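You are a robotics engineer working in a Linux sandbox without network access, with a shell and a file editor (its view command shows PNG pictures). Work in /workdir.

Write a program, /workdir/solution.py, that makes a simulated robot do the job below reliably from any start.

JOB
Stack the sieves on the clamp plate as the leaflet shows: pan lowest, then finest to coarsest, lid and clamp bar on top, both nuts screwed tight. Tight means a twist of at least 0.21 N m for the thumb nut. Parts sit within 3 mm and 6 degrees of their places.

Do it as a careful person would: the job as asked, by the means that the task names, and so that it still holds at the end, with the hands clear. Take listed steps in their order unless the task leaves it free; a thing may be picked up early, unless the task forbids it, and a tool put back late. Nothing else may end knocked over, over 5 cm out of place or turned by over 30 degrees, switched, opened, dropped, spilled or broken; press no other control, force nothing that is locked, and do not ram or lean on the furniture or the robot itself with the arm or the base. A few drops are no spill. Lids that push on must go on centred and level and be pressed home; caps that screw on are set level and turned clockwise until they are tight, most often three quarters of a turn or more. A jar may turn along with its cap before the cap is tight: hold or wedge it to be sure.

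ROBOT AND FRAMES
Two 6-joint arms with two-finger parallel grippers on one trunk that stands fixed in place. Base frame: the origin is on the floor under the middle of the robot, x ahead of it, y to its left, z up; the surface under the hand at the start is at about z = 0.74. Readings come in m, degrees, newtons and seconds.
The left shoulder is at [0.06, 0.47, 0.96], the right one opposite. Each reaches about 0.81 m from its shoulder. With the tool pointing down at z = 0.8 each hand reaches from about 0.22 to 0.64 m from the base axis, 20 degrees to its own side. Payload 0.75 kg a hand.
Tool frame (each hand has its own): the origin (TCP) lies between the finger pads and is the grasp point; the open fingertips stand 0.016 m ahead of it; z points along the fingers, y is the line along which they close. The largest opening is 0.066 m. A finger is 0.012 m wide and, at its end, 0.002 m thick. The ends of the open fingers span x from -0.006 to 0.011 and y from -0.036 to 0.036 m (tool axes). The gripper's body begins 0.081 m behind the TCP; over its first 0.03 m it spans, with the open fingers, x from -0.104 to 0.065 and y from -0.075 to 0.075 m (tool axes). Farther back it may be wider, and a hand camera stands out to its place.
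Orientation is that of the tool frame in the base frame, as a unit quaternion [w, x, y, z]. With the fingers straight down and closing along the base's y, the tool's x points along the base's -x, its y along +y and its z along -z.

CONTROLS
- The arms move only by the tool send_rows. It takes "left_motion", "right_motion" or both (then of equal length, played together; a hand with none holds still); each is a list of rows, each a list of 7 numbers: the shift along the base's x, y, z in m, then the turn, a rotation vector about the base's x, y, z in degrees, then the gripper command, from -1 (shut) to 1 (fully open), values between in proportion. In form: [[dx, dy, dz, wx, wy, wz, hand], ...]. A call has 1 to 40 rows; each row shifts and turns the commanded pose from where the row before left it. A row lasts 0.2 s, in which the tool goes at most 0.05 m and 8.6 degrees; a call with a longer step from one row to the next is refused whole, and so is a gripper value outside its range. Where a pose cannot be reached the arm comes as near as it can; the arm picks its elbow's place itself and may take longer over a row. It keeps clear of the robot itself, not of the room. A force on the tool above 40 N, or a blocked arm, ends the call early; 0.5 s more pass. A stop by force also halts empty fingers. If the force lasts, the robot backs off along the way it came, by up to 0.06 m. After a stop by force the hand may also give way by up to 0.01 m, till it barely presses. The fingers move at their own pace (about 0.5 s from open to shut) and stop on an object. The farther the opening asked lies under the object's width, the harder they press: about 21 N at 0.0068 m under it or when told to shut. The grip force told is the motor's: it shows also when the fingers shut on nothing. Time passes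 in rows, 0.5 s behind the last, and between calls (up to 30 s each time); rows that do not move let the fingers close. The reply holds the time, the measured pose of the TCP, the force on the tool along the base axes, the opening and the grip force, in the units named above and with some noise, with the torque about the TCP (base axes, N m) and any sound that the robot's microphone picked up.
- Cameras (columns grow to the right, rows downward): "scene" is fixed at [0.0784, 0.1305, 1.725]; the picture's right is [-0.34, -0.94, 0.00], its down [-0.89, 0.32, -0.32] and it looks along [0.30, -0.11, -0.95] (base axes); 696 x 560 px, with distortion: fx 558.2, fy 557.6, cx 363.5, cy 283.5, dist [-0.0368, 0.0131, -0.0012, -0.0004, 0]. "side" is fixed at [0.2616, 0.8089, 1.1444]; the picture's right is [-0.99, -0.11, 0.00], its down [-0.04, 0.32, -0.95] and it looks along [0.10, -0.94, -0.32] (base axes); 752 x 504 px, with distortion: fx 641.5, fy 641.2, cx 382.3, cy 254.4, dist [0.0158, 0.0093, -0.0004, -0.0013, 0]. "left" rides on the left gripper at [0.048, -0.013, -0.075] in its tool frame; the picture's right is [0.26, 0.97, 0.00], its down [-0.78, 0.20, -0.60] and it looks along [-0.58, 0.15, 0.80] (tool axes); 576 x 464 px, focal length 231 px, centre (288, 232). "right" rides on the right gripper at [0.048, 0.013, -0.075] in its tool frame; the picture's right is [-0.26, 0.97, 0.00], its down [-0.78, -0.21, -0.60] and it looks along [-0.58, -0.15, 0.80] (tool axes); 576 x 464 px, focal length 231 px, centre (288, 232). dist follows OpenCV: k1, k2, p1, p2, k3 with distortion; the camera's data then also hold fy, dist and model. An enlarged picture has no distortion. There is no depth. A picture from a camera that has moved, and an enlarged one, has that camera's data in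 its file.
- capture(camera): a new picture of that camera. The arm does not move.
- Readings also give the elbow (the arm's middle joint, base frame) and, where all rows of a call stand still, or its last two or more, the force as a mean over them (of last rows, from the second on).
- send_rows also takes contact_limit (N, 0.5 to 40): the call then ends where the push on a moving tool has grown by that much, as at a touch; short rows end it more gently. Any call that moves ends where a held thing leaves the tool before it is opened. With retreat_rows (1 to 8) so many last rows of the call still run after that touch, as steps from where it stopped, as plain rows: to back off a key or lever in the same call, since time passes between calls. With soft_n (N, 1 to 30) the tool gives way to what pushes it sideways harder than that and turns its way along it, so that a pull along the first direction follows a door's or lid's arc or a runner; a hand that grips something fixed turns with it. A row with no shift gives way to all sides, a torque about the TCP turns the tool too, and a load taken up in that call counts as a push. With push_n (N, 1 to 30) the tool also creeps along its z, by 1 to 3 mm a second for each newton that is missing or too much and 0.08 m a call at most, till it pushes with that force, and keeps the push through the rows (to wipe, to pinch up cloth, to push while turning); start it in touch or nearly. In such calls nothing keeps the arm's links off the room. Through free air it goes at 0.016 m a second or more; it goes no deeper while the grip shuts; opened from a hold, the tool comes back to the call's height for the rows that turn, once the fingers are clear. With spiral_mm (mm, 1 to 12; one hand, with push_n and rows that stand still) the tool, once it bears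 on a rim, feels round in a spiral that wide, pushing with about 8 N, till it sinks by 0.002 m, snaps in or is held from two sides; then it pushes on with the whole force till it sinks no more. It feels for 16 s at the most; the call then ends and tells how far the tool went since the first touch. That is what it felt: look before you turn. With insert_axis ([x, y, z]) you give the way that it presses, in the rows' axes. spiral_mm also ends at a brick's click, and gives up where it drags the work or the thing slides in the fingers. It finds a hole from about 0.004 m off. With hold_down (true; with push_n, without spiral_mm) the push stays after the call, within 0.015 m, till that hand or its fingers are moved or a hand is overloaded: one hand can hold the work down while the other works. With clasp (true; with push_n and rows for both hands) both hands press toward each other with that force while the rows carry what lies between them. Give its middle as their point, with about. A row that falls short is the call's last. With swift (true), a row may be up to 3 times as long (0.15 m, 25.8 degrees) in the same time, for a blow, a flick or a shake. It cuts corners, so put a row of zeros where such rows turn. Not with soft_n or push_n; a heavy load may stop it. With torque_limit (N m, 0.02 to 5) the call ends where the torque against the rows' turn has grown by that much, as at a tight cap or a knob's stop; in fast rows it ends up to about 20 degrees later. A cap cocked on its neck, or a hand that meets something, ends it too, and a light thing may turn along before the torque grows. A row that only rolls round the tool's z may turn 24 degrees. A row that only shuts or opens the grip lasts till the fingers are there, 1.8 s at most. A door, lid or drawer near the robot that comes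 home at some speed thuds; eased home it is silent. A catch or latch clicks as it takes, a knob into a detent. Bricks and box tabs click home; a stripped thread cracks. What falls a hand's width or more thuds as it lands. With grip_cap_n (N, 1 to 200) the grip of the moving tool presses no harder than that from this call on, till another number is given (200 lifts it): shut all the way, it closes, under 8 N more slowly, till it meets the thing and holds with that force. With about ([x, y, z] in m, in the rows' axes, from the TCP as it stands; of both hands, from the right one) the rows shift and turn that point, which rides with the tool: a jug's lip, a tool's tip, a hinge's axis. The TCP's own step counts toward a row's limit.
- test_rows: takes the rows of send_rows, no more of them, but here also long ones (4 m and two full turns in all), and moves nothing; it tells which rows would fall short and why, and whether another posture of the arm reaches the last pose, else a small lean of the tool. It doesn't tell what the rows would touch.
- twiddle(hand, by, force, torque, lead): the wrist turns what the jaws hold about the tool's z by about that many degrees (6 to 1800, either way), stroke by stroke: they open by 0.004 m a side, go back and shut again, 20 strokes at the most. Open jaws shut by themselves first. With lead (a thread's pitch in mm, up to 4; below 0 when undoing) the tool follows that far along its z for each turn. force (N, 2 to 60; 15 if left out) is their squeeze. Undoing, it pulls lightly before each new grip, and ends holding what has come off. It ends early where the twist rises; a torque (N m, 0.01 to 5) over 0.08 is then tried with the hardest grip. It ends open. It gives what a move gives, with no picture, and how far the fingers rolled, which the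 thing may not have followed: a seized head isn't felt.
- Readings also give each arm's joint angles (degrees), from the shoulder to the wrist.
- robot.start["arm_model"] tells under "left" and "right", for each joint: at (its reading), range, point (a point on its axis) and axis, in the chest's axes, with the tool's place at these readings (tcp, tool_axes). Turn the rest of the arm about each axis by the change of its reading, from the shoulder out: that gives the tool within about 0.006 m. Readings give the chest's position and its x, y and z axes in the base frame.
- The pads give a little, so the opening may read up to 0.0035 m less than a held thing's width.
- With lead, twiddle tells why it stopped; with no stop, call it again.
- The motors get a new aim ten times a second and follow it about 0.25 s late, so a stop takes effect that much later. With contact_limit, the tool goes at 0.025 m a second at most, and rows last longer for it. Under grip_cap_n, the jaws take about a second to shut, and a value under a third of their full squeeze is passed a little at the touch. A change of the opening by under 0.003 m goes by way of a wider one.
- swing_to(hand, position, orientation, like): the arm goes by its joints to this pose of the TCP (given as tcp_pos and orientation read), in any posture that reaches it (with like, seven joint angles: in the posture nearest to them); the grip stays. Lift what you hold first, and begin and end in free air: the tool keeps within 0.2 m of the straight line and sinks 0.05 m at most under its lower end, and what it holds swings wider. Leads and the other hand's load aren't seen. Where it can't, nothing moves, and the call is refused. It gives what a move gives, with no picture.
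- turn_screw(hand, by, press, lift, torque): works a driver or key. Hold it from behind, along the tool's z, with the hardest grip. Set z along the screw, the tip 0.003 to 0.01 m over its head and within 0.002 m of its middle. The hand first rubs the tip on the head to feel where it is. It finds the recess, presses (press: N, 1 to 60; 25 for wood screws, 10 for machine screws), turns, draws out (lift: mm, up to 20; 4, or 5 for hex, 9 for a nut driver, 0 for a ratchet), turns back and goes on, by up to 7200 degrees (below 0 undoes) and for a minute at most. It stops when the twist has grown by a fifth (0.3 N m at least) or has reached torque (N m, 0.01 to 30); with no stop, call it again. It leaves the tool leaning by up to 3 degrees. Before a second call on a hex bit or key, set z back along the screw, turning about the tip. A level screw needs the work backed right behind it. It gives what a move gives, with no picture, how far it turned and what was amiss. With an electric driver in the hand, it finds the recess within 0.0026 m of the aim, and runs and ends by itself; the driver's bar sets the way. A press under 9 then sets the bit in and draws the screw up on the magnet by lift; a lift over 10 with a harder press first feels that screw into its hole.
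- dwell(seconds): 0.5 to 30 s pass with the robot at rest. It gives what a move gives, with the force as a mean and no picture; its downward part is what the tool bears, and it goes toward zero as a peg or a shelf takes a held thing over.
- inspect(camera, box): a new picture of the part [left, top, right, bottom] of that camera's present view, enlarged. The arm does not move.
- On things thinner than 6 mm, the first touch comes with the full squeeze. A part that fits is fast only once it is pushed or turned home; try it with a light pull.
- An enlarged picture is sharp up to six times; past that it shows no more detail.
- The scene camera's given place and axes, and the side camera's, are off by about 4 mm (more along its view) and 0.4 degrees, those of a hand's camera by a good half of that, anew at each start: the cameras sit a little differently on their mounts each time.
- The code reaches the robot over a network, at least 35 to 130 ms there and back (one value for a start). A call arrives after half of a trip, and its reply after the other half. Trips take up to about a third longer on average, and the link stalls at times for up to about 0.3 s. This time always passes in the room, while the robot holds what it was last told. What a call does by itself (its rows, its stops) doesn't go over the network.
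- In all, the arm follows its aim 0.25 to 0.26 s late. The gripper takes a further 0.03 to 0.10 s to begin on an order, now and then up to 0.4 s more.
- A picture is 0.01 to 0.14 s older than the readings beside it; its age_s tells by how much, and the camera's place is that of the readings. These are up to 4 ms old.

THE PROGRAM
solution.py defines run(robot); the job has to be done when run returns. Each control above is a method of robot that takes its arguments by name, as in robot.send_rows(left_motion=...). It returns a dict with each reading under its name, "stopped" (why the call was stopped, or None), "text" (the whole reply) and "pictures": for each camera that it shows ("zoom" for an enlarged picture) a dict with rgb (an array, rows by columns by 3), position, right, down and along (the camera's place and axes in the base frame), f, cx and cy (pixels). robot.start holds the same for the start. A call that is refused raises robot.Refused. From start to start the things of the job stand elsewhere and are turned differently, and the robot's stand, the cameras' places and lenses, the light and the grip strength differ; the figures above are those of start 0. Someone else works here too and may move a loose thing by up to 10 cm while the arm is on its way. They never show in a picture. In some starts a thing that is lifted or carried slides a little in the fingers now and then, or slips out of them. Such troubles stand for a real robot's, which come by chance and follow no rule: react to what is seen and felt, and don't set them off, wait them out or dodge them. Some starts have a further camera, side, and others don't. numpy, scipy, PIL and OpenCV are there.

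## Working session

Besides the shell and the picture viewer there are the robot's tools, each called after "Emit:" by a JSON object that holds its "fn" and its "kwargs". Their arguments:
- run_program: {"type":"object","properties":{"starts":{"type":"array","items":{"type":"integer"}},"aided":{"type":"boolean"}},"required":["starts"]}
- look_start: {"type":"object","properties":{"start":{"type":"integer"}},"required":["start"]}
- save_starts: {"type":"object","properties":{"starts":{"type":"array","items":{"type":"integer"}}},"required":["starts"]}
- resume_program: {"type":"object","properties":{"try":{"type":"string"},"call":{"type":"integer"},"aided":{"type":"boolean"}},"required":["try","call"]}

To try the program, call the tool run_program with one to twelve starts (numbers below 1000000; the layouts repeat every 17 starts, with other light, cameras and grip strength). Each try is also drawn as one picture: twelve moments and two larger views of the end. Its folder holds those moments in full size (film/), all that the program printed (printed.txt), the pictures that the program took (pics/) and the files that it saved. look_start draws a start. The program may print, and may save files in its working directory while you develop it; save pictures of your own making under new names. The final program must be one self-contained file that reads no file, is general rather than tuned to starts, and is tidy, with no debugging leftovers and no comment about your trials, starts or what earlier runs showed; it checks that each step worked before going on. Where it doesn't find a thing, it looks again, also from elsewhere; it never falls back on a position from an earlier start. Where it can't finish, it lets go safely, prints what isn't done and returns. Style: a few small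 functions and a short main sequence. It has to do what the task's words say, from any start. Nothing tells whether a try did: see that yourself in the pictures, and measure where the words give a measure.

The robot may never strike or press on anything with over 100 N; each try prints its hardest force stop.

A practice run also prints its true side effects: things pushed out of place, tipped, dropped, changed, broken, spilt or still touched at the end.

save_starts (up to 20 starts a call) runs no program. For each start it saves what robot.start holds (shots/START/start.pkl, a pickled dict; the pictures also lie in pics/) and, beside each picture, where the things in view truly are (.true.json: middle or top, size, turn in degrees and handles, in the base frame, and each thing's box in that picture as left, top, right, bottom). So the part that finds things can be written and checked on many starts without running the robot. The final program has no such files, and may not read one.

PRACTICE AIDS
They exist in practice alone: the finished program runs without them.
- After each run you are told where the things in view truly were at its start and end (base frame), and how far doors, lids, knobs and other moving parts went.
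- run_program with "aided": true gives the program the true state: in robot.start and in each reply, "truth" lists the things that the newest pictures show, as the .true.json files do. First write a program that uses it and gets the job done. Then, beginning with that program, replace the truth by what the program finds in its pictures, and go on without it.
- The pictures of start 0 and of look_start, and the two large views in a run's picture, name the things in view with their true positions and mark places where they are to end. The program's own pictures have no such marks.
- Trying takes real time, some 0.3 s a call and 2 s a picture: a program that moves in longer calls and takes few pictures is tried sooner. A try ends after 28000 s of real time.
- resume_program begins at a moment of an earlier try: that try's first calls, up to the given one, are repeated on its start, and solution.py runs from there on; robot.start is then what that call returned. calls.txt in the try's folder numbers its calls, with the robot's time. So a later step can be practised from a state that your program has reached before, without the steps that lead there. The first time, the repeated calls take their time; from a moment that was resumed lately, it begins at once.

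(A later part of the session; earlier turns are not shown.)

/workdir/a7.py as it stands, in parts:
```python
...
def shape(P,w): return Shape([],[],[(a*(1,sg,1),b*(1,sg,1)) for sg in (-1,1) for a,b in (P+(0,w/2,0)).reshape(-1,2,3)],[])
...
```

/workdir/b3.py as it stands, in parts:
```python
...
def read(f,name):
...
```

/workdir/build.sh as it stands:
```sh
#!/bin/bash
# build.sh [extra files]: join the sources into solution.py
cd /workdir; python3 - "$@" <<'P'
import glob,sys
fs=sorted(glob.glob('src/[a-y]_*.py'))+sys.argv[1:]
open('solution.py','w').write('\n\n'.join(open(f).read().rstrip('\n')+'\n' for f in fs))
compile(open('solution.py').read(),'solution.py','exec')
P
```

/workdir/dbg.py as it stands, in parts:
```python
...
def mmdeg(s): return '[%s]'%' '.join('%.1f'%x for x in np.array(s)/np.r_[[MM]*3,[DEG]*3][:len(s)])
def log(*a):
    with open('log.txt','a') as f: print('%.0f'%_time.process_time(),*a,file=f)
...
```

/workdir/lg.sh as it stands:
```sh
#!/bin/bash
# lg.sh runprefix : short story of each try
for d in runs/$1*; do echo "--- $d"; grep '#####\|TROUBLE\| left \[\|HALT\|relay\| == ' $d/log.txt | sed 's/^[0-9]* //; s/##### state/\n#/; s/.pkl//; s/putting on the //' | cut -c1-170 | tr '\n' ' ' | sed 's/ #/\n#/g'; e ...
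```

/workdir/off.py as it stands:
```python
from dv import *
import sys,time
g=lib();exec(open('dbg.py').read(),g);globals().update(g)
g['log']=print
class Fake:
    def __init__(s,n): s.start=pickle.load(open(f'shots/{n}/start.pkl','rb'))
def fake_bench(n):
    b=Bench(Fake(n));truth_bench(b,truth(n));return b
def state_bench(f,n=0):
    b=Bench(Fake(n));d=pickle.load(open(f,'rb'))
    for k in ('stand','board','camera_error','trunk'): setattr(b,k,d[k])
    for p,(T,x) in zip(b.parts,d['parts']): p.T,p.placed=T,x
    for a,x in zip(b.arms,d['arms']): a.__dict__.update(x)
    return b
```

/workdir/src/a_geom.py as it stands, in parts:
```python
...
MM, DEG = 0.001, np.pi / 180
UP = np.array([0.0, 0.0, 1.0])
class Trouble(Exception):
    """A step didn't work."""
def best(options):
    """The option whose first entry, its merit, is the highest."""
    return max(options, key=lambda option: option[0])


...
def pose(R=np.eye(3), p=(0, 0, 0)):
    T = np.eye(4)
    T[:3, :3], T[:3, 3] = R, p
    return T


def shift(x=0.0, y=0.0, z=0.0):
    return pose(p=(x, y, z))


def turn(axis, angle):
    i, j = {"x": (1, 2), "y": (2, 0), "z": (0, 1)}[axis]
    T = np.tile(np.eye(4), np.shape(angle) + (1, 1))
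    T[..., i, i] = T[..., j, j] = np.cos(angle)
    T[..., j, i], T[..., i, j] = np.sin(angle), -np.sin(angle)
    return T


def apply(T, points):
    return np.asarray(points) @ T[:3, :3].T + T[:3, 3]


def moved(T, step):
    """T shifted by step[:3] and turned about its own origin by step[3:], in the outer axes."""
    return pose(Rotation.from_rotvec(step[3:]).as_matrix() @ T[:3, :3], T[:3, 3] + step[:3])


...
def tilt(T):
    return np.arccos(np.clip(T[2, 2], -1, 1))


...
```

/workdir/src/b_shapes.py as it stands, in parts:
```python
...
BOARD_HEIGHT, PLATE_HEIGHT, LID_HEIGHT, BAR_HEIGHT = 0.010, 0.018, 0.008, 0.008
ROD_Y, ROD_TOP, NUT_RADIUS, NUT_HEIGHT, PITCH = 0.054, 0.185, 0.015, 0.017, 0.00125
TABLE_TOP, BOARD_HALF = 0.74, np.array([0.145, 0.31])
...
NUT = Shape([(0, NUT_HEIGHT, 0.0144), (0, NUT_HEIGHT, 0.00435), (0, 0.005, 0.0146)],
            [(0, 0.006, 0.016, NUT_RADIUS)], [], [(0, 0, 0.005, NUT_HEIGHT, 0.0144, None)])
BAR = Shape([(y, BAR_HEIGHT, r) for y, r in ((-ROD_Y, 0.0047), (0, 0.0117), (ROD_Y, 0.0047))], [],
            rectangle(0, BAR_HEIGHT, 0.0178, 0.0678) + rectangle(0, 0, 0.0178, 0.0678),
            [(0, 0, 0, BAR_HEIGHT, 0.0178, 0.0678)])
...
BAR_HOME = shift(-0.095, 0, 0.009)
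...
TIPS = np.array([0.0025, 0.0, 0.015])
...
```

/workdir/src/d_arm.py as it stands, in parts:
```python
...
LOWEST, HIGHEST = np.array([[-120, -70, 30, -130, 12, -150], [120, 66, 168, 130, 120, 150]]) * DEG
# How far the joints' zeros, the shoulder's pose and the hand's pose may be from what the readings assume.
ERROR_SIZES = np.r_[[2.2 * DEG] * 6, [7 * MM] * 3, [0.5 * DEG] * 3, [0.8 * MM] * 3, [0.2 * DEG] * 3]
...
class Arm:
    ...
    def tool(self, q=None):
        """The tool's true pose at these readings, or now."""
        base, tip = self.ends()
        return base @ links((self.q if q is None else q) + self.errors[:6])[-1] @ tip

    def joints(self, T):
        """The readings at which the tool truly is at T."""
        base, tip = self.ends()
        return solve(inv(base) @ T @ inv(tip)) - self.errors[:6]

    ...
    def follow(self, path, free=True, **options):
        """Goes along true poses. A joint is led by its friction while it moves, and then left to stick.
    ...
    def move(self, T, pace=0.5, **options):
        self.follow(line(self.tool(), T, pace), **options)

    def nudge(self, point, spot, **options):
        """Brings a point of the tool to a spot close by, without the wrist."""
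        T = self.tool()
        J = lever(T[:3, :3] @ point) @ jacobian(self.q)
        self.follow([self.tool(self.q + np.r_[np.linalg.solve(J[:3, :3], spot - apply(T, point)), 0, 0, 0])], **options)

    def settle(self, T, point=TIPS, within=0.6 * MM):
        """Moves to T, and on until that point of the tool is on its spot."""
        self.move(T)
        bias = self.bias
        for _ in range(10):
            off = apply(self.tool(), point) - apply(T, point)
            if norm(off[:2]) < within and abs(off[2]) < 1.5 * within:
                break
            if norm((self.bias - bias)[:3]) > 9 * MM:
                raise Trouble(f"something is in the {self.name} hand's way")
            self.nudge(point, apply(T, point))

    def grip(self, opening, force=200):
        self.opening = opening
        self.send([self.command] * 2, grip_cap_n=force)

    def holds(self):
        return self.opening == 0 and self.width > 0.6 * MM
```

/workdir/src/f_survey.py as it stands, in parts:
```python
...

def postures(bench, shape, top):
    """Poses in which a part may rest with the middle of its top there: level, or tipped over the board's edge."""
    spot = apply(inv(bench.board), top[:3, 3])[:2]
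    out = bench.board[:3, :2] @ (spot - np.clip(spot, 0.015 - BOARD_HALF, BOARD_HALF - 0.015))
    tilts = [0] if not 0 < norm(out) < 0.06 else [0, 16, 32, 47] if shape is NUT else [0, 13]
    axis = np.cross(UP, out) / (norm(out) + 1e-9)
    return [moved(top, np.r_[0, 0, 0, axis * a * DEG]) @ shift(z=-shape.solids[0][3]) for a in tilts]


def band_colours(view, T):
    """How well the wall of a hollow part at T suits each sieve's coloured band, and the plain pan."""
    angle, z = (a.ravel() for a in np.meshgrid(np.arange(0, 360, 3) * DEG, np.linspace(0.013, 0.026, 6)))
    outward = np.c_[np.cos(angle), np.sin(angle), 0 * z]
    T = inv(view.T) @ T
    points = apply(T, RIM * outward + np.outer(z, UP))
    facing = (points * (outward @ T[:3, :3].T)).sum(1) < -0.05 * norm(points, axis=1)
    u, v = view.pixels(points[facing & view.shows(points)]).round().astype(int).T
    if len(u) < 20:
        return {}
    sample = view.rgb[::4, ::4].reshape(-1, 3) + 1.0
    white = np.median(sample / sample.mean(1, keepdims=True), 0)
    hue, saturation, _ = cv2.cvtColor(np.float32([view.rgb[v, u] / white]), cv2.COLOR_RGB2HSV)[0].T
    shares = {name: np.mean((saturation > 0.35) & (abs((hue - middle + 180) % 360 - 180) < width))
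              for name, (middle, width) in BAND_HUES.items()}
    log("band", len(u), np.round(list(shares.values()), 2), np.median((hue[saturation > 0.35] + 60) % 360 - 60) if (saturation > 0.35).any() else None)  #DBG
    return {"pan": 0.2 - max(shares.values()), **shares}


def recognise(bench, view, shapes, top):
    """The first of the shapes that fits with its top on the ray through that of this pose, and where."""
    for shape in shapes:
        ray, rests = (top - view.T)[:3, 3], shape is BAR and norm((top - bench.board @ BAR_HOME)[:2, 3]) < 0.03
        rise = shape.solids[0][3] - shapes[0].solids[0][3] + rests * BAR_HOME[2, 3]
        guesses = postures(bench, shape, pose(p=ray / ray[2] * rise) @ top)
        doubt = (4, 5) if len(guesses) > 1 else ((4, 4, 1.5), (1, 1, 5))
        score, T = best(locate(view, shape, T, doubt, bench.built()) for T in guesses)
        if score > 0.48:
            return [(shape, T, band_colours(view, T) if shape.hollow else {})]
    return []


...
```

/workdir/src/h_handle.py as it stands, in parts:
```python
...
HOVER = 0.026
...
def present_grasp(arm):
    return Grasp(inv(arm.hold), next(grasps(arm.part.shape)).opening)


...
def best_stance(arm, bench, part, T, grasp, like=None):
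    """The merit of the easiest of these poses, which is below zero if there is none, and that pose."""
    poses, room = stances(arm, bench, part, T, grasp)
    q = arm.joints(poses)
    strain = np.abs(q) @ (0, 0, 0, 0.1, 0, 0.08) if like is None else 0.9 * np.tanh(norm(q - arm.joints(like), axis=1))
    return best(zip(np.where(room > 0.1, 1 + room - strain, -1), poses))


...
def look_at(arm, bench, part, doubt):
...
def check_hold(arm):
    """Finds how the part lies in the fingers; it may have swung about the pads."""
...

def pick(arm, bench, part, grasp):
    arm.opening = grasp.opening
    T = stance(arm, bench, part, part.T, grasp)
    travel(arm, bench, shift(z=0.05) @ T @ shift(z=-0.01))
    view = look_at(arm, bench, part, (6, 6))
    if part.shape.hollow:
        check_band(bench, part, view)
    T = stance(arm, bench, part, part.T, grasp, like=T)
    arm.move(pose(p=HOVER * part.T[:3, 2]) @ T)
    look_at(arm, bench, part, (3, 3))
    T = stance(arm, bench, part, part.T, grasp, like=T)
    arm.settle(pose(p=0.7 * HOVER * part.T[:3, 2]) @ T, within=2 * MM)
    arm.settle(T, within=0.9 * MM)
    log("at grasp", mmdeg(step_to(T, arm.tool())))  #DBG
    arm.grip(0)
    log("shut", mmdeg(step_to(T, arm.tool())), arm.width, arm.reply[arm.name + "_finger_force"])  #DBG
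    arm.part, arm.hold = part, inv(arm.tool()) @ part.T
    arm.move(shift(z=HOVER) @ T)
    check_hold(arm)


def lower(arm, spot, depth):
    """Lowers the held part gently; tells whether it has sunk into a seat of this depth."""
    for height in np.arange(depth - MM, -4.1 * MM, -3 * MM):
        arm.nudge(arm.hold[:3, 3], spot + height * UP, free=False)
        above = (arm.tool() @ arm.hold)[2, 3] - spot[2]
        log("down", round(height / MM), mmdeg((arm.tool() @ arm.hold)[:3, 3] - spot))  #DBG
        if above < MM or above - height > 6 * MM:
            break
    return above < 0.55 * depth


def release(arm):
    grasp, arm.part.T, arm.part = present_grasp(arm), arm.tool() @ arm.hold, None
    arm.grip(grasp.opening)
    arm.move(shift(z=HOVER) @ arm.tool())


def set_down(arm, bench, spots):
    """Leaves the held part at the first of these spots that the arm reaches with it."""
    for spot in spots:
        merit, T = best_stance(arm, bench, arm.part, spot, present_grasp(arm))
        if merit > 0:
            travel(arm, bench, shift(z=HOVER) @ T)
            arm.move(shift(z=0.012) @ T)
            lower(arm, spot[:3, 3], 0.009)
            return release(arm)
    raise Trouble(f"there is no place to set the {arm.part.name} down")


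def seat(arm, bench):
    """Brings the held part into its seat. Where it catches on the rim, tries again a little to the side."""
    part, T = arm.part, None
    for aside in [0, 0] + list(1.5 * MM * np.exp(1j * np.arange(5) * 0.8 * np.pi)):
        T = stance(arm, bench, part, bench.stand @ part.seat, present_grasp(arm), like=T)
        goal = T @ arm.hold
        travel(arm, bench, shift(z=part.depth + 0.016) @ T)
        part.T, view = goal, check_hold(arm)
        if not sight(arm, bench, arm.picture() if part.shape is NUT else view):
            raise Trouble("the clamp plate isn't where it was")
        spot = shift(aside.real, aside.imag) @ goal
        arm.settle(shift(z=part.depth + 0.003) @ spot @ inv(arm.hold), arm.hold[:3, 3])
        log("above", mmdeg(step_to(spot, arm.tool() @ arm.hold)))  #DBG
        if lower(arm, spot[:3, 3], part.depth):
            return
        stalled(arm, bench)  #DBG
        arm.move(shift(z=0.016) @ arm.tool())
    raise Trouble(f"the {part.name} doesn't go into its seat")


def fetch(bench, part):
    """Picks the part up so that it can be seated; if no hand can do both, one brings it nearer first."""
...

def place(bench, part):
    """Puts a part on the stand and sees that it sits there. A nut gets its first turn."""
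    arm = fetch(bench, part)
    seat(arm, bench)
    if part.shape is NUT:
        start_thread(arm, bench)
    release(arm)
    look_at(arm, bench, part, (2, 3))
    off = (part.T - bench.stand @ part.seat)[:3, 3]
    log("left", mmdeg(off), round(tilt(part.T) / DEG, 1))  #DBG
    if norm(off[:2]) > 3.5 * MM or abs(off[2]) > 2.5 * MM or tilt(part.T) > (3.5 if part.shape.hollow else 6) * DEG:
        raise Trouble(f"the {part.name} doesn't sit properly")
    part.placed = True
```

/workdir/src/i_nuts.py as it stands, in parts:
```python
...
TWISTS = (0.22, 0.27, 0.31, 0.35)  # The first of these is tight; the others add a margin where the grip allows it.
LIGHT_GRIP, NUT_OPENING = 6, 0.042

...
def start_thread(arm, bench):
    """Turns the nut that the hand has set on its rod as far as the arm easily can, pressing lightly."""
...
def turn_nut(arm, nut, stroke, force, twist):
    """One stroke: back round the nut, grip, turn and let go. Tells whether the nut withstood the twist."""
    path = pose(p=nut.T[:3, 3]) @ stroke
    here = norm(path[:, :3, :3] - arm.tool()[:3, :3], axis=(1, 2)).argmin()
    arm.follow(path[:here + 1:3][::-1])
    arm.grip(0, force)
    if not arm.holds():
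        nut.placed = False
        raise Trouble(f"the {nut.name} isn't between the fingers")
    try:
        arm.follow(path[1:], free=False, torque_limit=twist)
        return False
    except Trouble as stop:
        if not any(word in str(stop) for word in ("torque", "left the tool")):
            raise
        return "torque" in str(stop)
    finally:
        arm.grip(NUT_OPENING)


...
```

```bash
cd /workdir && cat > ed.py <<'E'
def sub(f,a,b):
    import glob
    if len(f)==1: f=glob.glob(f'/workdir/src/{f}_*.py')[0]
    s=open(f).read(); assert s.count(a)==1,(f,a,s.count(a)); open(f,'w').write(s.replace(a,b))
def cut(f,a,b,new):
    import glob
    if len(f)==1: f=glob.glob(f'/workdir/src/{f}_*.py')[0]
    s=open(f).read(); i=s.index(a); j=s.index(b,i) if b else len(s); open(f,'w').write(s[:i]+new+s[j:])
E
python3 - <<'E'
from ed import *
cut('d','    def settle','    def grip','''    def trim(self, T, within, point=TIPS):
        """From close by, moves on until that point of the tool is where it would be at T."""
        bias = self.bias
        for _ in range(8):
            off = apply(self.tool(), point) - apply(T, point)
            if norm(off[:2]) < within and abs(off[2]) < within + 0.6 * MM:
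                break
            if norm((self.bias - bias)[:3]) > 0.012:
                self.bias = bias
                raise Trouble(f"something is in the {self.name} hand's way")
            self.nudge(point, apply(T, point))

    def settle(self, T, within, point=TIPS):
        self.move(T)
        self.trim(T, within, point)

''')
sub('h','''    strain = np.abs(q) @ (0, 0, 0, 0.1, 0, 0.08) if like is None else 0.9 * np.tanh(norm(q - arm.joints(like), axis=1))
    return best(zip(np.where(room > 0.1, 1 + room - strain, -1), poses))''','''    if like is None:
        strain = np.abs(q) @ (0, 0, 0, 0.1, 0, 0.08) + np.maximum(STEADY_ELBOW - q[:, 2], 0)
    else:
        strain = norm(q - arm.joints(like), axis=1)
    return best(zip(np.where(room > 0.1, 1 + room - np.tanh(strain), -1), poses))''')
sub('d','''# How far the joints' zeros''','''STEADY_ELBOW = 62 * DEG  # With the elbow straighter than this, small moves get erratic.
# How far the joints' zeros''')
sub('h','''    arm.move(shift(z=HOVER) @ T)
    check_hold(arm)
''','''    lift(arm)
    check_hold(arm)
''')
sub('h','''def pick(arm''','''def release(arm):
    grasp, arm.part.T, arm.part = present_grasp(arm), arm.tool() @ arm.hold, None
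    arm.grip(grasp.opening)
    arm.move(shift(z=HOVER) @ arm.tool())


def lift(arm):
    """Lifts the held part a little, and lets go of it if it is stuck."""
    part, T = arm.part, shift(z=HOVER) @ arm.tool()
    arm.move(T, free=False)
    if (T - arm.tool())[2, 3] > 0.7 * HOVER:
        release(arm)
        raise Trouble(f"the {part.name} is stuck")


def pick(arm''')
cut('h','def lower(','def set_down','''def lower(arm, spot, depth):
    """Lowers the held part gently, going down only while it is centred. Tells whether it has sunk into its seat."""
    point, push, heights = arm.hold[:3, 3], np.zeros(3), [1, 1]
    for _ in range(10 + int(depth / (3 * MM))):
        off = apply(arm.tool(), point) - spot
        log("down", mmdeg(off))  #DBG
        if off[2] < MM or heights[-2] - 0.5 * MM < off[2] < min(0.55 * depth, 4 * MM):
            return True
        heights.append(off[2])
        centred = norm(off[:2]) < 1.3 * MM or off[2] < depth - MM
        aim = spot + (off[2] - 3 * MM * centred) * UP
        arm.nudge(point, aim + push, free=False)
        push = np.clip(push + 0.4 * (aim - apply(arm.tool(), point)), -3 * MM, 3 * MM) * (1, 1, centred)
    return False


''')
sub('h','''        arm.settle(shift(z=part.depth + 0.003) @ spot @ inv(arm.hold), arm.hold[:3, 3])''','''        arm.settle(shift(z=part.depth + 0.005) @ spot @ inv(arm.hold), MM, arm.hold[:3, 3])''')
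sub('h','''        arm.move(shift(z=0.016) @ arm.tool())
    raise''','''        lift(arm)
    raise''')
sub('h','''for aside in [0, 0] + list(1.5 * MM * np.exp(1j * np.arange(5) * 0.8 * np.pi)):''','''for aside in np.array([(0, 0), (-1, 0.5), (0, -1), (1, 0.5)]) * MM:''')
sub('h','shift(aside.real, aside.imag)','shift(*aside)')
cut('h','def place(',None,'''def sits(bench, part):
    """Whether the part, as last seen, is in its seat. A nut may be farther down its rod."""
    off = (part.T - bench.stand @ part.seat)[:3, 3]
    log("left", mmdeg(off), round(tilt(part.T) / DEG, 1))  #DBG
    return norm(off[:2]) < 3.5 * MM and -0.01 < off[2] < 2.5 * MM and tilt(part.T) < (3.5 if part.shape.hollow else 6) * DEG


def place(bench, part):
    """Puts a part on the stand and sees that it sits there. A nut gets its first turn."""
    arm = fetch(bench, part)
    seat(arm, bench)
    if part.shape is NUT:
        start_thread(arm, bench)
    release(arm)
    look_at(arm, bench, part, (2, 3))
    part.placed = sits(bench, part)
    if not part.placed:
        raise Trouble(f"the {part.name} doesn't sit properly")
''')
sub('i','''    arm.follow(path[:here + 1:3][::-1])
    arm.grip(0, force)
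    if not arm.holds():
        nut.placed = False
        raise Trouble(f"the {nut.name} isn't between the fingers")
    try:
        arm.follow(path[1:], free=False, torque_limit=twist)
''','''    arm.follow(path[:here + 1:3][::-1])
    arm.trim(path[0], 2.5 * MM)
    try:
        arm.grip(0, force)
        if arm.width < 1.7 * NUT_RADIUS:
            raise Trouble(f"the {nut.name} isn't between the fingers")
        arm.follow(path[:0:-3][::-1] if force == LIGHT_GRIP else path[1:], free=False, torque_limit=twist)
''')
sub('i','LIGHT_GRIP, NUT_OPENING = 6,','LIGHT_GRIP, NUT_OPENING = 9,')
cut('f','def postures','def band_colours','''def postures(bench, shape, top, eye):
    """Poses in which a part may rest with its top on the ray from eye through that of this pose.

    It lies level on the board, the table or the bar's rests, or it is tipped over the board's edge.
    """
    spot, ray = apply(inv(bench.board), top[:3, 3])[:2], top[:3, 3] - eye
    out = bench.board[:3, :2] @ (spot - np.clip(spot, 0.015 - BOARD_HALF, BOARD_HALF - 0.015))
    ground = -BOARD_HEIGHT * min(norm(out) / 0.035, 1)
    if shape is BAR and norm(spot - BAR_HOME[:2, 3]) < 0.03:
        ground = BAR_HOME[2, 3]
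    top = pose(p=ray / ray[2] * (bench.board[2, 3] + ground + shape.solids[0][3] - top[2, 3])) @ top
    tilts = [0] if not 0 < norm(out) < 0.06 else [0, 16, 32, 47] if shape is NUT else [0, 13]
    axis = np.cross(UP, out) / (norm(out) + 1e-9)
    return [moved(top, np.r_[0, 0, 0, axis * a * DEG]) @ shift(z=-shape.solids[0][3]) for a in tilts]


''')
cut('f','        ray, rests =','        doubt = (4, 5)','''        guesses = postures(bench, shape, top, view.T[:3, 3])
''')
E
cat a15.py; ls runs | grep 027 | wc -l; ls runs/027_start0 runs/027_start0/pics; cat a14.py | head -40
```

```text
from off import *
g['log']=lambda*a:0
for n in range(17):
    b=fake_bench(n);o=[];t0=time.time()
    for p in b.parts:
        goal=b.stand@p.seat;m,arm,gr=best_grasp(b,p,p.T,goal);s='%s%d:%.2f'%(arm.name[0],round(180-tilt(gr.T)/DEG),m)
        if m<1.3:
            w,spot=best([(min(best_grasp(b,p,spot,T)[0] for T in (p.T,goal)),spot) for spot in free_spots(b,p,b.trunk[:3,3])[:36:3]]);s+='(relay %.2f %s)'%(w,spot[:2,3])
        p.T=goal;p.placed=True
        if p.shape is NUT:
            st=[(arm,widest_stroke(arm,b,p,gr)) for arm in b.arms for gr in grasps(NUT)]
            _,arm,k=best((len(s) and len(s)-40*s[0,2,2],arm,s) for arm,s in st);s+='[%s %d %d]'%(arm.name[0],round(180-tilt(k[0])/DEG),len(k)*5-5)
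        o.append(s)
    print(n,*o,'%.0fs'%(time.time()-t0))
12
exec(open('off.py').read())
O=pickle.load(open('runs/025_start0/out.pkl','rb'));ims=[]
g['show']=lambda *a:None
T0=shift(.4868,-.099,.9423);D=[]
for i,(p,b,cam) in enumerate(O):
    v=View(p);v.blocked=b;D.append([v,cam,locate(v,cam,NUT,T0,(2,3),[])[0]])
def mk(x):
    x=np.array(x)*MM
    return Shape([(0,NUT_HEIGHT,x[0]),(0,NUT_HEIGHT,x[1]),(0,x[2],x[3])],[(0,.006,.016,x[4])],[],[(0,0,x[2],NUT_HEIGHT,min(x[0],x[3]),None)])
def ev(x,DD,sd=2):
    S=mk(x);o=[]
    for v,cam,T in DD:
        J=into_camera(cam,T[:3,3]);G=inv(cam)@T;f=refine(v,G,G,J@spread(sd,3)@J.T,[(S,np.eye(4))],());U=cam@f.T
        d=apply(U,(0,0,.011))-apply(T0,(0,0,.011));ray=T0[:3,3]-cam[:3,3];o.append((f.score,d@ray/norm(ray)/MM))
    return np.array(o)
x=np.array([14.6,4,5,14.6,14.9]);cost=lambda x:(lambda o:o[:,0].mean()-.1*o[:,1].mean()**2)(ev(x,D[1::2]));best=cost(x);x0=x.copy()
for st in (.3,.15,.15,.07):
    for d in list(np.eye(5))+[x/15]:
        for s in (1,-1):
            while (c:=cost(x+s*st*d))>best: best,x=c,x+s*st*d
print(x,best)
for y in (x0,x): print(ev(y,D[1::2]).T,ev(y,D[::2]).T,sep='\n')
for v,cam,T in D:
    c=apply(inv(cam),apply(T,(0,0,.011)));u=v.pixels(c)[0];r=.0125*v.f/c[2];v.blocked[:,:int(u-r)]=1;v.blocked[:,int(u+r*1.1):]=1
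print('masked')
for y in (x0,x): print(ev(y,D[1::2]).T[1],ev(y,D[::2]).T[1],sep='\n')ls: cannot access 'runs/027_start0': No such file or directory
ls: cannot access 'runs/027_start0/pics': No such file or directory
```

```bash
cd /workdir && ./build.sh dbg.py && timeout 500 python3 a15.py | cut -c1-220
```

```text
0 r45:1.99 r45:1.97 r30:2.04 l40:1.98 r20:2.27 l35:2.06 l35:2.02 r30:2.03 r30:1.99[l 35 95] r15:2.08[r 20 130] 2s
1 r45:1.99 r45:1.97 r30:2.04 r25:2.24 r20:2.27 l35:2.08 l35:2.02 r30:2.03 r30:2.01[l 35 95] r15:2.13[r 15 125] 2s
2 r45:2.03 r40:1.99 l40:2.13 l25:2.06 r30:2.25 l30:2.13 l30:2.06 l40:1.98 r40:1.49[l 35 130] r20:2.02[r 35 120] 2s
3 l45:1.97 r40:2.00 r40:2.06 l35:2.00 r35:2.00 l40:2.13 l35:2.06 l55:1.72 l30:2.07[l 35 90] r30:2.03[r 40 95] 2s
4 l45:1.97 r40:2.01 r40:1.97 l35:2.00 r35:2.09 l35:2.09 l35:2.05 l55:1.72 l35:2.18[l 35 90] r30:2.03[r 40 95] 3s
5 r45:1.99 r45:1.94 r30:2.03 l40:1.98 r20:2.24 l35:2.08 l35:2.03 r30:2.03 r30:2.07[l 35 95] r15:2.15[r 20 130] 3s
6 r45:2.03 r40:2.00 r35:2.01 l45:1.94 r30:2.12 l45:1.99 l45:1.97 r50:1.87 r35:1.45[l 40 70] r20:2.07[r 35 115] 2s
7 l45:1.95 r40:1.99 r40:2.00 l35:2.01 r35:2.09 l35:2.10 l35:2.02 l55:1.72 l35:2.22[l 35 90] r30:2.02[r 40 95] 2s
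8 r45:2.01 r40:2.00 r40:1.97 l35:2.01 r35:2.01 l35:2.09 l35:2.02 l55:1.72 r50:1.93[l 35 90] r30:2.12[r 40 95] 2s
9 r45:1.99 r45:1.97 r30:2.02 l40:1.98 r20:2.27 l35:2.08 l35:2.02 r30:2.03 r30:2.07[l 35 95] r15:2.18[r 20 130] 2s
10 r45:1.99 r45:1.97 r30:2.03 l40:1.98 r20:2.27 l35:2.07 l35:2.02 r30:2.03 r30:2.01[l 40 105] r10:2.08[r 20 130] 2s
11 r45:1.98 r45:1.97 r30:2.03 l40:1.98 r20:2.27 l35:2.08 l35:2.01 r30:2.03 r30:2.03[l 40 105] r15:2.08[r 20 130] 2s
12 r45:1.97 r40:2.00 r30:2.01 r45:1.92 r15:2.26 r55:1.07(relay 2.13 [ 0.44 -0.02]) l10:-0.70(relay 2.28 [ 0.4 -0. ]) r30:2.04 r25:2.04[r 35 110] r10:2.22[r 10 130] 13s
13 r45:1.98 r40:2.02 r30:2.04 r45:1.99 r15:2.12 l55:1.89 l60:1.74 r35:1.96 r30:1.96[r 40 90] r15:2.13[r 25 130] 2s
14 r45:1.97 r40:2.06 r40:1.98 l35:2.01 l35:2.15 l35:2.03 l35:2.04 l55:1.72 r50:1.93[l 35 90] r35:2.20[r 40 95] 2s
15 r45:2.00 r40:2.00 l40:2.13 l25:2.08 r25:2.03 l25:2.13 l30:2.09 l40:1.98 r40:1.96[l 35 130] r25:2.14[r 35 120] 3s
16 l45:1.97 r40:2.01 l40:2.13 l25:2.04 r25:2.12 l30:2.13 l30:2.09 l40:1.98 l20:2.13[l 35 130] r20:2.07[r 35 120] 3s
```

Emit:
{"fn": "run_program", "kwargs": {"starts": [23,46], "aided": true}}

```text
start 23: the program ran to its end; ended at 1940 s after 1197 calls; force stops 0; side effects: none; picture: runs/037_start23/film.png
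truly, at the start (base frame, m): sieve pan middle [0.377, 0.098, 0.766], turned 137.0 degrees; finest sieve middle [0.572, -0.386, 0.761], turned -127.0 degrees; fine sieve middle [0.393, -0.233, 0.766], turned 42.0 degrees; medium sieve middle [0.365, 0.28, 0.763], turned 163.0 degrees; coarse sieve middle [0.526, -0.231, 0.766], turned 92.0 degrees; coarsest sieve middle [0.552, 0.126, 0.766], turned -73.0 degrees; sieve lid middle [0.499, 0.239, 0.764], turned -178.0 degrees; clamp bar middle [0.412, -0.045, 0.763], turned -90.0 degrees; thumb nut middle [0.431, -0.324, 0.758], turned 31.0 degrees; thumb nut middle [0.365, -0.35, 0.758], turned 22.0 degrees; sieve kit board middle [0.507, -0.045, 0.749], turned -90.0 degrees; sieve clamp plate middle [0.537, -0.045, 0.851], turned -90.0 degrees
truly, at the end (base frame, m): sieve pan middle [0.538, -0.044, 0.785], turned 117.0 degrees; finest sieve middle [0.537, -0.044, 0.811], turned -21.0 degrees; fine sieve middle [0.537, -0.044, 0.837], turned -59.0 degrees; medium sieve middle [0.536, -0.044, 0.863], turned 50.0 degrees; coarse sieve middle [0.536, -0.045, 0.889], turned 133.0 degrees; coarsest sieve middle [0.536, -0.045, 0.915], turned -131.0 degrees; sieve lid middle [0.536, -0.045, 0.939], turned -110.0 degrees; clamp bar middle [0.537, -0.044, 0.943], turned -88.0 degrees; thumb nut middle [0.536, 0.01, 0.949], turned -16.0 degrees; thumb nut middle [0.531, -0.166, 0.758], turned -52.0 degrees
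Setback: the right nut doesn't go into its seat
Setback: the right nut doesn't go into its seat
Setback: the right nut doesn't go into its seat
Setback: the right nut doesn't go into its seat
Setback: the right nut doesn't go into its seat
Setback: the right nut doesn't go into its seat
Not done: putting on the right nut, tightening the right nut, tightening the left nut

start 46: the program ran to its end; ended at 1310 s after 638 calls; force stops 0; side effects: none; picture: runs/037_start46/film.png
truly, at the start (base frame, m): sieve pan middle [0.343, -0.004, 0.763], turned 141.0 degrees; finest sieve middle [0.543, -0.423, 0.766], turned 101.0 degrees; fine sieve middle [0.343, -0.373, 0.763], turned -14.0 degrees; medium sieve middle [0.409, 0.134, 0.766], turned -100.0 degrees; coarse sieve middle [0.632, -0.289, 0.766], turned -174.0 degrees; coarsest sieve middle [0.584, 0.042, 0.766], turned 106.0 degrees; sieve lid middle [0.581, 0.146, 0.764], turned 171.0 degrees; clamp bar middle [0.412, -0.145, 0.763], turned -90.0 degrees; thumb nut middle [0.325, -0.208, 0.748], turned -76.0 degrees; thumb nut middle [0.457, -0.481, 0.748], turned 164.0 degrees; sieve clamp plate middle [0.537, -0.145, 0.851], turned -90.0 degrees; sieve kit board middle [0.507, -0.145, 0.749], turned -90.0 degrees
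truly, at the end (base frame, m): sieve pan middle [0.538, -0.145, 0.785], turned -27.0 degrees; finest sieve middle [0.538, -0.145, 0.811], turned -27.0 degrees; fine sieve middle [0.538, -0.145, 0.836], turned 43.0 degrees; medium sieve middle [0.538, -0.145, 0.862], turned -153.0 degrees; coarse sieve middle [0.539, -0.145, 0.888], turned -164.0 degrees; coarsest sieve middle [0.539, -0.145, 0.914], turned 59.0 degrees; sieve lid middle [0.539, -0.146, 0.938], turned 138.0 degrees; clamp bar middle [0.539, -0.145, 0.938], turned -90.0 degrees; thumb nut middle [0.538, -0.199, 0.95], turned -173.0 degrees; thumb nut middle [0.537, -0.091, 0.95], turned -103.0 degrees
Setback: the right nut isn't where it was
```

```bash
cd /workdir; ./lg.sh 037 | sed 's/the commanded pose is now the measured one//g' | cut -c1-700
```

```text
--- runs/037_start23

#0 finding the kit t= None 17:52:40 
#54 pan t= None 17:56:11 == pan 2.02 right 45 left [0.3 0.3 -0.4] 0.1 
#85 finest sieve t= None 17:57:05 == finest sieve 2.01 right 40 left [-0.1 0.2 0.5] 0.8 
#114 fine sieve t= None 17:57:50 == fine sieve 2.0 right 35 left [1.6 1.2 0.8] 0.9 
#141 medium sieve t= None 17:58:48 == medium sieve 1.89 left 45 left [-1.1 0.2 0.5] 0.3 
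#172 coarse sieve t= None 17:59:52 == coarse sieve 2.12 right 30 left [0.7 0.3 1.1] 0.4 
#208 coarsest sieve t= None 18:01:09 == coarsest sieve 1.95 left 45 left [-0.9 -0.4 0.0] 0.5 
#239 lid t= None 18:02:17 == lid 1.94 left 50 left [0.6 -0.9 1.2] 1.5 
#266 clamp bar t= None 18:03:23 == clamp bar 1.62 right 50 left [0.3 -0.5 0.9] 0.3 
#304 left nut t= None 18:04:36 == left nut 1.98 right 40 left [-2.0 1.4 0.7] 0.1 
#513 right nut t= None 18:21:06 == right nut 2.03 right 25 TROUBLE the right nut doesn't go into its seat attempt>put_on>place>seat == right nut 2.16 right 25 TROUBLE the right nut doesn't go into its seat attempt>put_on>place>seat == right nut 2.16 right 30 TROUBLE the right nut doesn't go into its seat attempt>put_on>place>seat == right nut 2.16 right 30 TROUBLE the right nut doesn't go into its seat attempt>put_on>place>seat == right nut 2.16 right 30 TROUBLE the right nut doesn't go into its seat attempt>put_on>place>seat == right nut 2.16 right 30 TROUBLE the right nut doesn't go into its seat attempt>put_on>place>seat 
#1193 end t= 1939.4 19:01:24 
--- runs/037_start46

#0 finding the kit t= None 17:53:20 
#55 pan t= None 17:56:15 == pan 1.97 right 45 left [0.4 -0.2 -0.6] 0.7 
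#81 finest sieve t= None 17:57:02 == finest sieve 2.0 right 40 left [0.1 0.7 0.8] 0.2 
#107 fine sieve t= None 17:57:49 == fine sieve 1.64 right 20 left [0.4 0.3 -0.1] 0.5 
#136 medium sieve t= None 17:58:40 == medium sieve 1.83 right 45 left [-0.1 -0.2 0.7] 0.2 
#167 coarse sieve t= None 17:59:41 == coarse sieve 2.25 right 15 left [0.5 0.0 0.3] 0.5 
#192 coarsest sieve t= None 18:00:32 == coarsest sieve -0.7 left 10 relay 2.1061652235663604 [[ 1.    0.    0.    0.46] left [-0.1 0.2 -0.0] 0.6 
#244 lid t= None 18:02:24 == lid -0.7 left 10 relay 2.2683714849960226 [[1.   0.   0.   0.4 ] left [0.5 -0.1 -0.5] 0.5 
#304 clamp bar t= None 18:04:22 == clamp bar 2.04 right 30 left [0.6 0.5 0.6] 1.8 
#339 left nut t= None 18:05:20 == left nut 2.05 right 25 left [0.1 -0.3 -0.1] 0.3 
#455 right nut t= None 18:13:05 == right nut 2.2 right 10 TROUBLE the right nut isn't where it was attempt>put_on>place>fetch>pick>look_at == right nut 2.2 right 10 left [0.2 -1.6 -1.0] 0.4 
#564 tightening the right nut t= None 18:21:54 HALT stopped in row 9 (right hand): the torque grew by the amount asked;  [30.0, 34.0, 0.0, 58.5, -2.0, 78.2, 5.5] [3.1, 1.9, 1. HALT stopped in row 9 (right hand): the torque grew by the amount asked;  [29.9, 34.4, 0.0, 58.1, -1.7, 78.8, 2.0] [2.9, 1.7, 1. HALT stopped in row 3 (right hand): the torque grew by the amount asked;  [28.1, 34.6, 0.0, 57.1, 3.4, 79.7, -25.7] [-1.2, -1.1, HALT stopped in row 5 (right hand): the torque grew by the amount asked;  [28.8, 34.8, 0.0, 57.1, 1.3, 79.7, -15.7] [0.0, 0.8, 0 
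#603 tightening the left nut t= None 18:25:39 HALT stopped in row 11 (right hand): the torque grew by the amount asked;  [43.9, 32.6, 0.0, 67.8, -22.6, 51.8, 35.5] [5.1, 7.7, HALT stopped in row 4 (right hand): the torque grew by the amount asked;  [35.0, 30.3, 0.0, 71.6, 13.5, 46.0, -26.8] [-0.4, 1.0, HALT stopped in row 5 (right hand): the torque grew by the amount asked;  [36.2, 30.0, 0.0, 72.4, 8.6, 44.6, -18.9] [-4.1, -2.5, HALT stopped in row 6 (right hand): the torque grew by the amount asked;  [37.8, 29.6, 0.0, 72.6, 1.5, 44.3, -6.6] [-1.3, -0.2,  
#634 end t= 1309.7 18:27:18 
```

```bash
cd /workdir && cat > sh.sh <<'E'
#!/bin/bash
# sh.sh dir from to : compact log between two patterns
awk "/$2/,/$3/" runs/$1/log.txt | grep -v 'band\|spotted\|TEXT\|stand hidden' | sed 's/^[0-9]* //; s/sag.*//; s/the commanded pose is now the measured one//; s/the torque grew by the amount asked//; s/stopped in //' | cut -c1-200 | head -${4:-200} | tr '\n' ';' | sed 's/;d\([0-9]\)/\nd\1/g; s/;#/\n#/g; s/down //g; s/locate //g'; echo
E
chmod +x sh.sh; ./sh.sh 037_start23 'on the clamp bar' "right nut doesn" 110
```

```text
##### state266.pkl putting on the clamp bar t= None 18:03:23;== clamp bar 1.62 right 50
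d073 0.91 [-1.4 -0.5 2.0 0.5 2.1 0.3] ERR clamp  [-3.5 -7.4 1.4] tilt 0.9/0
d074 0.87 [0.4 -0.3 0.6 0.0 0.1 -0.1] ERR clamp  [-3.1 -7.7 2.0] tilt 1.0/0;at grasp [0.3 0.2 -0.5 -0.1 0.0 -0.2];shut [0.2 0.4 -0.2 -0.0 0.2 -0.3] 0.0351 26.2
d075 0.80 [0.3 1.9 0.1 -0.1 -0.7 -0.3] ERR clamp  [-3.3 -6.9 1.3] tilt 0.3/0
d076 0.81 [0.0 -0.1 0.1 -0.0 -0.1 -0.0] ERR clamp  [-2.9 -7.5 1.0] tilt 0.3/0;above [-0.2 -0.2 25.3 0.0 -0.6 0.1];[-0.2 -0.2 25.3];[-0.4 0.1 23.3];[0.2 0.1 21.4];[0.5 -0.4 20.4];[-0.4 0.6 17.8];[-0.7 0.2 15.3];[-0.2 -0.1 9.6];[-0.2 0.7 5.8];[-0.5 0.8 2.7];[-0.6 0.7 3.0];[-0.5 1.0 3.0]
d077 0.91 [0.8 -1.5 -2.2 0.9 -1.4 0.9] ERR sieve  [-2.4 -7.8 -0.1] tilt 0.3/0;left [0.3 -0.5 0.9] 0.3
##### state304.pkl putting on the left nut t= None 18:04:36;== left nut 1.98 right 40
d078 0.90 [-1.6 -2.1 2.4 -0.1 0.3 0.0] ERR thumb  [-4.6 -9.0 2.8] tilt 0.6/0
d079 0.90 [0.0 -0.1 0.3 -0.0 -0.1 0.0] ERR thumb  [-4.6 -9.0 3.1] tilt 0.5/0;at grasp [-0.2 0.5 -0.5 -0.2 0.2 -0.1];shut [-0.1 0.4 -0.5 -0.2 0.2 -0.1] 0.0289 26.4
d080 0.93 [-0.6 1.5 0.5 -0.0 -0.0 0.0] ERR thumb  [-4.4 -9.4 2.7] tilt 1.0/1
d081 0.93 [0.0 0.0 -0.1 -0.0 0.0 -0.0] ERR thumb  [-1.1 -6.2 1.3] tilt 0.7/1;above [0.8 -0.3 10.0 -0.2 -0.1 -0.1];[0.8 -0.3 10.0];[0.0 0.0 7.2];[-0.1 -0.0 5.9];[1.1 0.8 3.3];[0.1 0.7 4.0];[0.9 0.7 2.2];[0.6 1.3 1.4];[-2.6 2.0 1.4];[-2.5 2.2 1.3];start thread 30
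d082 0.81 [-0.7 -0.5 -0.7 -0.2 0.3 -0.0] ERR thumb  [-0.6 -6.9 0.8] tilt 0.1/0;left [-2.0 1.4 0.7] 0.1;stroke left 16 45.0
d083 0.75 [-0.8 -0.8 0.1 0.2 0.5 -0.0] ERR thumb  [-1.3 -7.7 0.9] tilt 0.6/0
d084 0.84 [0.5 0.0 0.3 0.0 -0.3 -0.0] ERR thumb  [-0.8 -7.6 1.2] tilt 0.2/0;gap [-2.3 0.7 8.7]
d085 0.81 [-0.9 -1.0 0.2 -0.2 0.1 0.0] ERR thumb  [-2.7 -8.6 1.9] tilt 0.3/0;gap [-3.2 -0.3 7.4]
d086 0.82 [0.4 0.6 0.4 0.2 0.2 -0.0] ERR thumb  [-2.3 -8.1 1.8] tilt 0.5/0;gap [-2.8 0.2 6.3]
d087 0.82 [0.3 -0.5 -0.3 -0.2 -0.2 0.0] ERR thumb  [-2.0 -8.6 1.9] tilt 0.3/0;gap [-2.4 -0.3 4.4]
d088 0.83 [0.4 -0.2 0.2 -0.1 0.1 0.0] ERR thumb  [-2.6 -8.8 1.6] tilt 0.4/0;gap [-2.1 -0.5 3.1]
d089 0.84 [1.0 0.4 0.2 -0.0 0.1 -0.0] ERR thumb  [-2.6 -8.4 2.2] tilt 0.5/0;gap [-1.1 -0.2 1.7]
d090 0.88 [-0.1 0.6 0.5 0.3 0.0 -0.0] ERR thumb  [-2.7 -7.9 2.4] tilt 0.5/0;gap [-1.1 0.5 0.9]
d091 0.85 [0.1 -0.4 0.0 -0.3 -0.1 0.0] ERR thumb  [-2.6 -8.2 1.9] tilt 0.4/0;gap [-1.1 0.1 0.4]
d092 0.86 [-0.1 0.1 0.1 0.0 -0.0 -0.0] ERR thumb  [-2.7 -8.0 1.7] tilt 0.4/0;gap [-1.1 0.2 0.2]
##### state513.pkl putting on the right nut t= None 18:21:06;== right nut 2.03 right 25
d093 0.83 [-1.9 -1.7 7.2 -0.4 -0.1 0.0] ERR thumb  [-4.8 -8.4 3.8] tilt 0.7/0
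d094 0.86 [0.0 0.1 0.0 0.0 -0.1 0.0] ERR thumb  [-4.8 -8.3 3.8] tilt 0.6/0;at grasp [-0.2 -0.2 0.4 -0.0 -0.3 0.1];shut [0.3 -0.0 0.2 -0.1 -0.4 -0.1] 0.028 26.5
d095 0.91 [-0.1 1.4 -0.4 0.4 -0.7 -0.0] ERR thumb  [-4.4 -8.3 3.1] tilt 0.6/0
d096 0.90 [-0.3 -0.1 0.1 -0.0 0.2 -0.0] ERR thumb  [-1.5 -7.0 1.6] tilt 0.5/1
d097 sight 0.70 [-0.5 -0.1 -0.5 -0.1 -0.0 -0.1] ;above [0.5 0.2 9.4 -0.0 -0.0 -0.1];[0.5 0.2 9.4];[0.0 -0.2 9.3];[0.8 1.4 8.6];[0.3 1.1 8.6];[0.5 1.1 7.7];[0.1 0.8 7.3];[0.3 0.9 6.0];[0.3 1.1 6.3];[0.3 1.1 6.4];[0.2 1.1 6.6];[-0.1 1.2 6.6]
d098 0.90 [-0.6 -0.2 0.2 -0.4 1.5 0.0] ERR thumb  [-1.9 -7.0 0.5] tilt 1.5/1;stalled [('sieve pan', [0.538, -0.044, 0.785], 0), ('finest sieve', [0.537, -0.044, 0.811], 0), ('fine sieve', [0.537, -0.044, 0.837], 0), ('medium sieve', [0.536, -0.043, 0.863], 0), ('coarse sieve',
d099 0.91 [-0.3 -0.2 0.2 -0.6 1.0 0.0] ERR thumb  [-2.2 -7.4 0.7] tilt 0.9/1
d100 sight 0.67 [-0.5 -0.0 -0.0 -0.1 0.1 -0.0] ;above [0.8 0.3 9.8 0.1 -0.0 -0.1];[0.8 0.3 9.8];[0.1 0.2 8.7];[0.0 -0.1 6.8];[0.5 0.4 7.3];[0.6 0.5 6.3];[0.5 0.7 6.0];[-0.3 0.5 6.5];[-0.4 0.8 6.1];[-0.1 1.3 6.1];[0.1 1.5 6.2];[-1.6 -0.2 7.8]
d101 0.92 [-0.4 -0.1 0.1 -0.2 1.1 0.0] ERR thumb  [-3.1 -7.4 0.9] tilt 0.8/1;stalled [('sieve pan', [0.538, -0.044, 0.785], 0), ('finest sieve', [0.537, -0.044, 0.811], 0), ('fine sieve', [0.537, -0.044, 0.837], 0), ('medium sieve', [0.536, -0.044, 0.863], 0), ('coarse sieve',
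d102 0.91 [-0.1 -0.0 0.0 -0.2 0.5 -0.0] ERR thumb  [-2.6 -7.3 1.2] tilt 0.6/0
d103 sight 0.67 [-0.6 -0.2 -0.3 -0.0 0.0 -0.0] ;above [-0.1 0.6 7.7 0.2 -0.1 0.3];[-0.1 0.6 7.7];[-0.2 0.4 6.3];[0.5 1.1 6.8];[0.4 0.9 6.0];[0.6 1.0 5.7];
```

```bash
cd /workdir && ./sh.sh 037_start46 'on the right nut' "pkl end" 110
```

```text
##### state455.pkl putting on the right nut t= None 18:13:05;== right nut 2.2 right 10
d101 0.06 [-15.7 -3.4 1.1 -0.9 -0.6 -0.0] ERR thumb  [-24.7 49.7 -1.4] tilt 10.1/0;TROUBLE the right nut isn't where it was attempt>put_on>place>fetch>pick>look_at
d102 0.75 [-0.2 0.1 1.1 -0.1 -0.3 0.1];stand moved 0.4532376407400824
d103 0.63 [0.5 -0.8 -2.3 0.4 0.7 -0.0] ERR thumb  [0.7 -6.3 -1.8] tilt 0.8/0
d104 0.54 [-1.2 -0.5 -1.3 0.5 6.4 0.1] ERR thumb  [2.2 -5.9 -0.2] tilt 9.6/0
d105 0.49 [-3.9 0.3 -1.7 2.0 16.6 1.3] ERR thumb  [2.9 -5.4 1.0] tilt 15.5/0
d106 0.32 [-3.4 -2.3 -1.3 -5.0 16.5 -5.5] ERR thumb  [4.9 -6.6 3.4] tilt 31.2/0;== right nut 2.2 right 10
d107 0.69 [-0.1 0.4 2.2 -0.7 -0.8 0.0] ERR thumb  [0.5 -5.8 0.4] tilt 0.4/0
d108 0.68 [0.3 0.2 -0.5 0.2 -0.4 0.0] ERR thumb  [0.7 -5.6 -0.1] tilt 0.6/0;at grasp [0.3 -0.5 -0.3 -0.1 -0.1 -0.2];shut [0.5 -1.0 -0.2 -0.3 -0.1 -0.1] 0.0291 32.8
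d109 0.76 [-0.0 -1.3 0.6 -0.3 0.7 -0.0] ERR thumb  [0.8 -5.1 -0.7] tilt 0.8/1
d110 0.80 [0.2 0.0 -0.1 -0.1 -0.2 0.0] ERR thumb  [1.4 -6.1 -0.3] tilt 0.1/0
d111 sight 0.73 [0.2 0.2 0.2 0.1 -0.0 -0.0] ;above [-0.4 -0.0 8.9 -0.2 -0.2 0.3];[-0.4 -0.0 8.9];[0.3 0.2 9.4];[-1.0 -0.4 7.3];[0.5 -0.1 5.3];[-0.6 -0.3 3.2];[-0.1 0.1 2.0];[0.0 0.1 -0.5];start thread 85
d112 0.77 [-0.2 0.6 -0.3 1.9 0.2 -0.0] ERR thumb  [1.0 -7.6 0.1] tilt 0.4/0;left [0.2 -1.6 -1.0] 0.4;stroke right 27 10.000000000000028
d113 sight 0.71 [0.1 -0.3 -0.0 -0.1 -0.0 0.0] 
d114 0.73 [-0.3 1.5 0.4 0.1 0.3 0.0] ERR thumb  [0.8 -6.1 0.5] tilt 0.7/0
d115 0.76 [0.1 -0.1 0.0 -0.5 -0.3 0.0] ERR thumb  [0.8 -6.2 0.5] tilt 0.4/0;gap [-0.1 -0.2 7.0]
d116 0.77 [0.3 -0.6 -0.4 0.1 -0.2 0.0] ERR thumb  [1.1 -6.8 -0.2] tilt 0.2/0;gap [0.2 -0.9 5.3]
d117 0.81 [-0.2 0.0 0.6 0.3 -0.0 -0.0] ERR thumb  [0.9 -6.8 0.0] tilt 0.3/0;gap [0.0 -0.8 4.5]
d118 0.79 [0.3 -0.1 -0.4 0.2 -0.4 -0.0] ERR thumb  [1.1 -6.9 -0.7] tilt 0.5/0;gap [0.3 -0.9 2.8]
d119 0.80 [-0.0 0.1 0.2 -0.2 0.5 0.0] ERR thumb  [1.2 -6.7 0.1] tilt 0.3/0;gap [0.3 -0.7 1.6]
d120 0.79 [0.1 0.3 0.2 0.1 0.1 -0.0] ERR thumb  [1.2 -6.5 0.4] tilt 0.4/0;gap [0.4 -0.5 0.9]
d121 0.77 [0.2 -0.5 -0.4 -0.4 -0.0 0.0] ERR thumb  [1.4 -6.9 -0.4] tilt 0.4/0;gap [0.5 -1.0 0.1]
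##### state564.pkl tightening the right nut t= None 18:21:54;stroke right 27 10.000000000000028
d122 sight 0.74 [-0.3 0.1 0.0 0.0 0.1 0.0] 
d123 0.72 [-0.3 0.9 0.2 0.4 -0.0 -0.0] ERR thumb  [1.1 -6.0 -0.2] tilt 0.3/0;twist 0.22;HALT row 9 (right hand): ;  [30.0, 34.0, 0.0, 58.5, -2.0, 78.2, 5.5] [3.1, 1.9, 1.0];twist 0.27;HALT row 9 (right hand): ;  [29.9, 34.4, 0.0, 58.1, -1.7, 78.8, 2.0] [2.9, 1.7, 1.3];twist 0.31;HALT row 3 (right hand): ;  [28.1, 34.6, 0.0, 57.1, 3.4, 79.7, -25.7] [-1.2, -1.1, 1.0];twist 0.35;HALT row 5 (right hand): ;  [28.8, 34.8, 0.0, 57.1, 1.3, 79.7, -15.7] [0.0, 0.8, 0.0]
d124 0.73 [1.2 -0.1 -1.4 -0.0 -0.5 -0.0] ERR thumb  [1.2 -6.1 -0.5] tilt 0.3/0;gap [1.5 -0.1 -1.0]
##### state603.pkl tightening the left nut t= None 18:25:39;stroke right 22 35.00000000000003
d125 0.80 [0.2 -0.2 0.4 -0.2 -0.3 0.0] ERR thumb  [1.1 -6.2 0.9] tilt 0.1/0;twist 0.22;HALT row 11 (right hand): ;  [43.9, 32.6, 0.0, 67.8, -22.6, 51.8, 35.5] [5.1, 7.7, 5.4];twist 0.27;HALT row 4 (right hand): ;  [35.0, 30.3, 0.0, 71.6, 13.5, 46.0, -26.8] [-0.4, 1.0, -0.7];twist 0.31;HALT row 5 (right hand): ;  [36.2, 30.0, 0.0, 72.4, 8.6, 44.6, -18.9] [-4.1, -2.5, 0.4];twist 0.35;HALT row 6 (right hand): ;  [37.8, 29.6, 0.0, 72.6, 1.5, 44.3, -6.6] [-1.3, -0.2, 0.9]
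d126 0.84 [0.3 0.2 -0.4 0.2 -0.0 -0.0] ERR thumb  [1.4 -6.1 0.5] tilt 0.1/0;gap [0.5 -0.1 -0.0]
##### state634.pkl end t= 1309.7 18:27:18;
```

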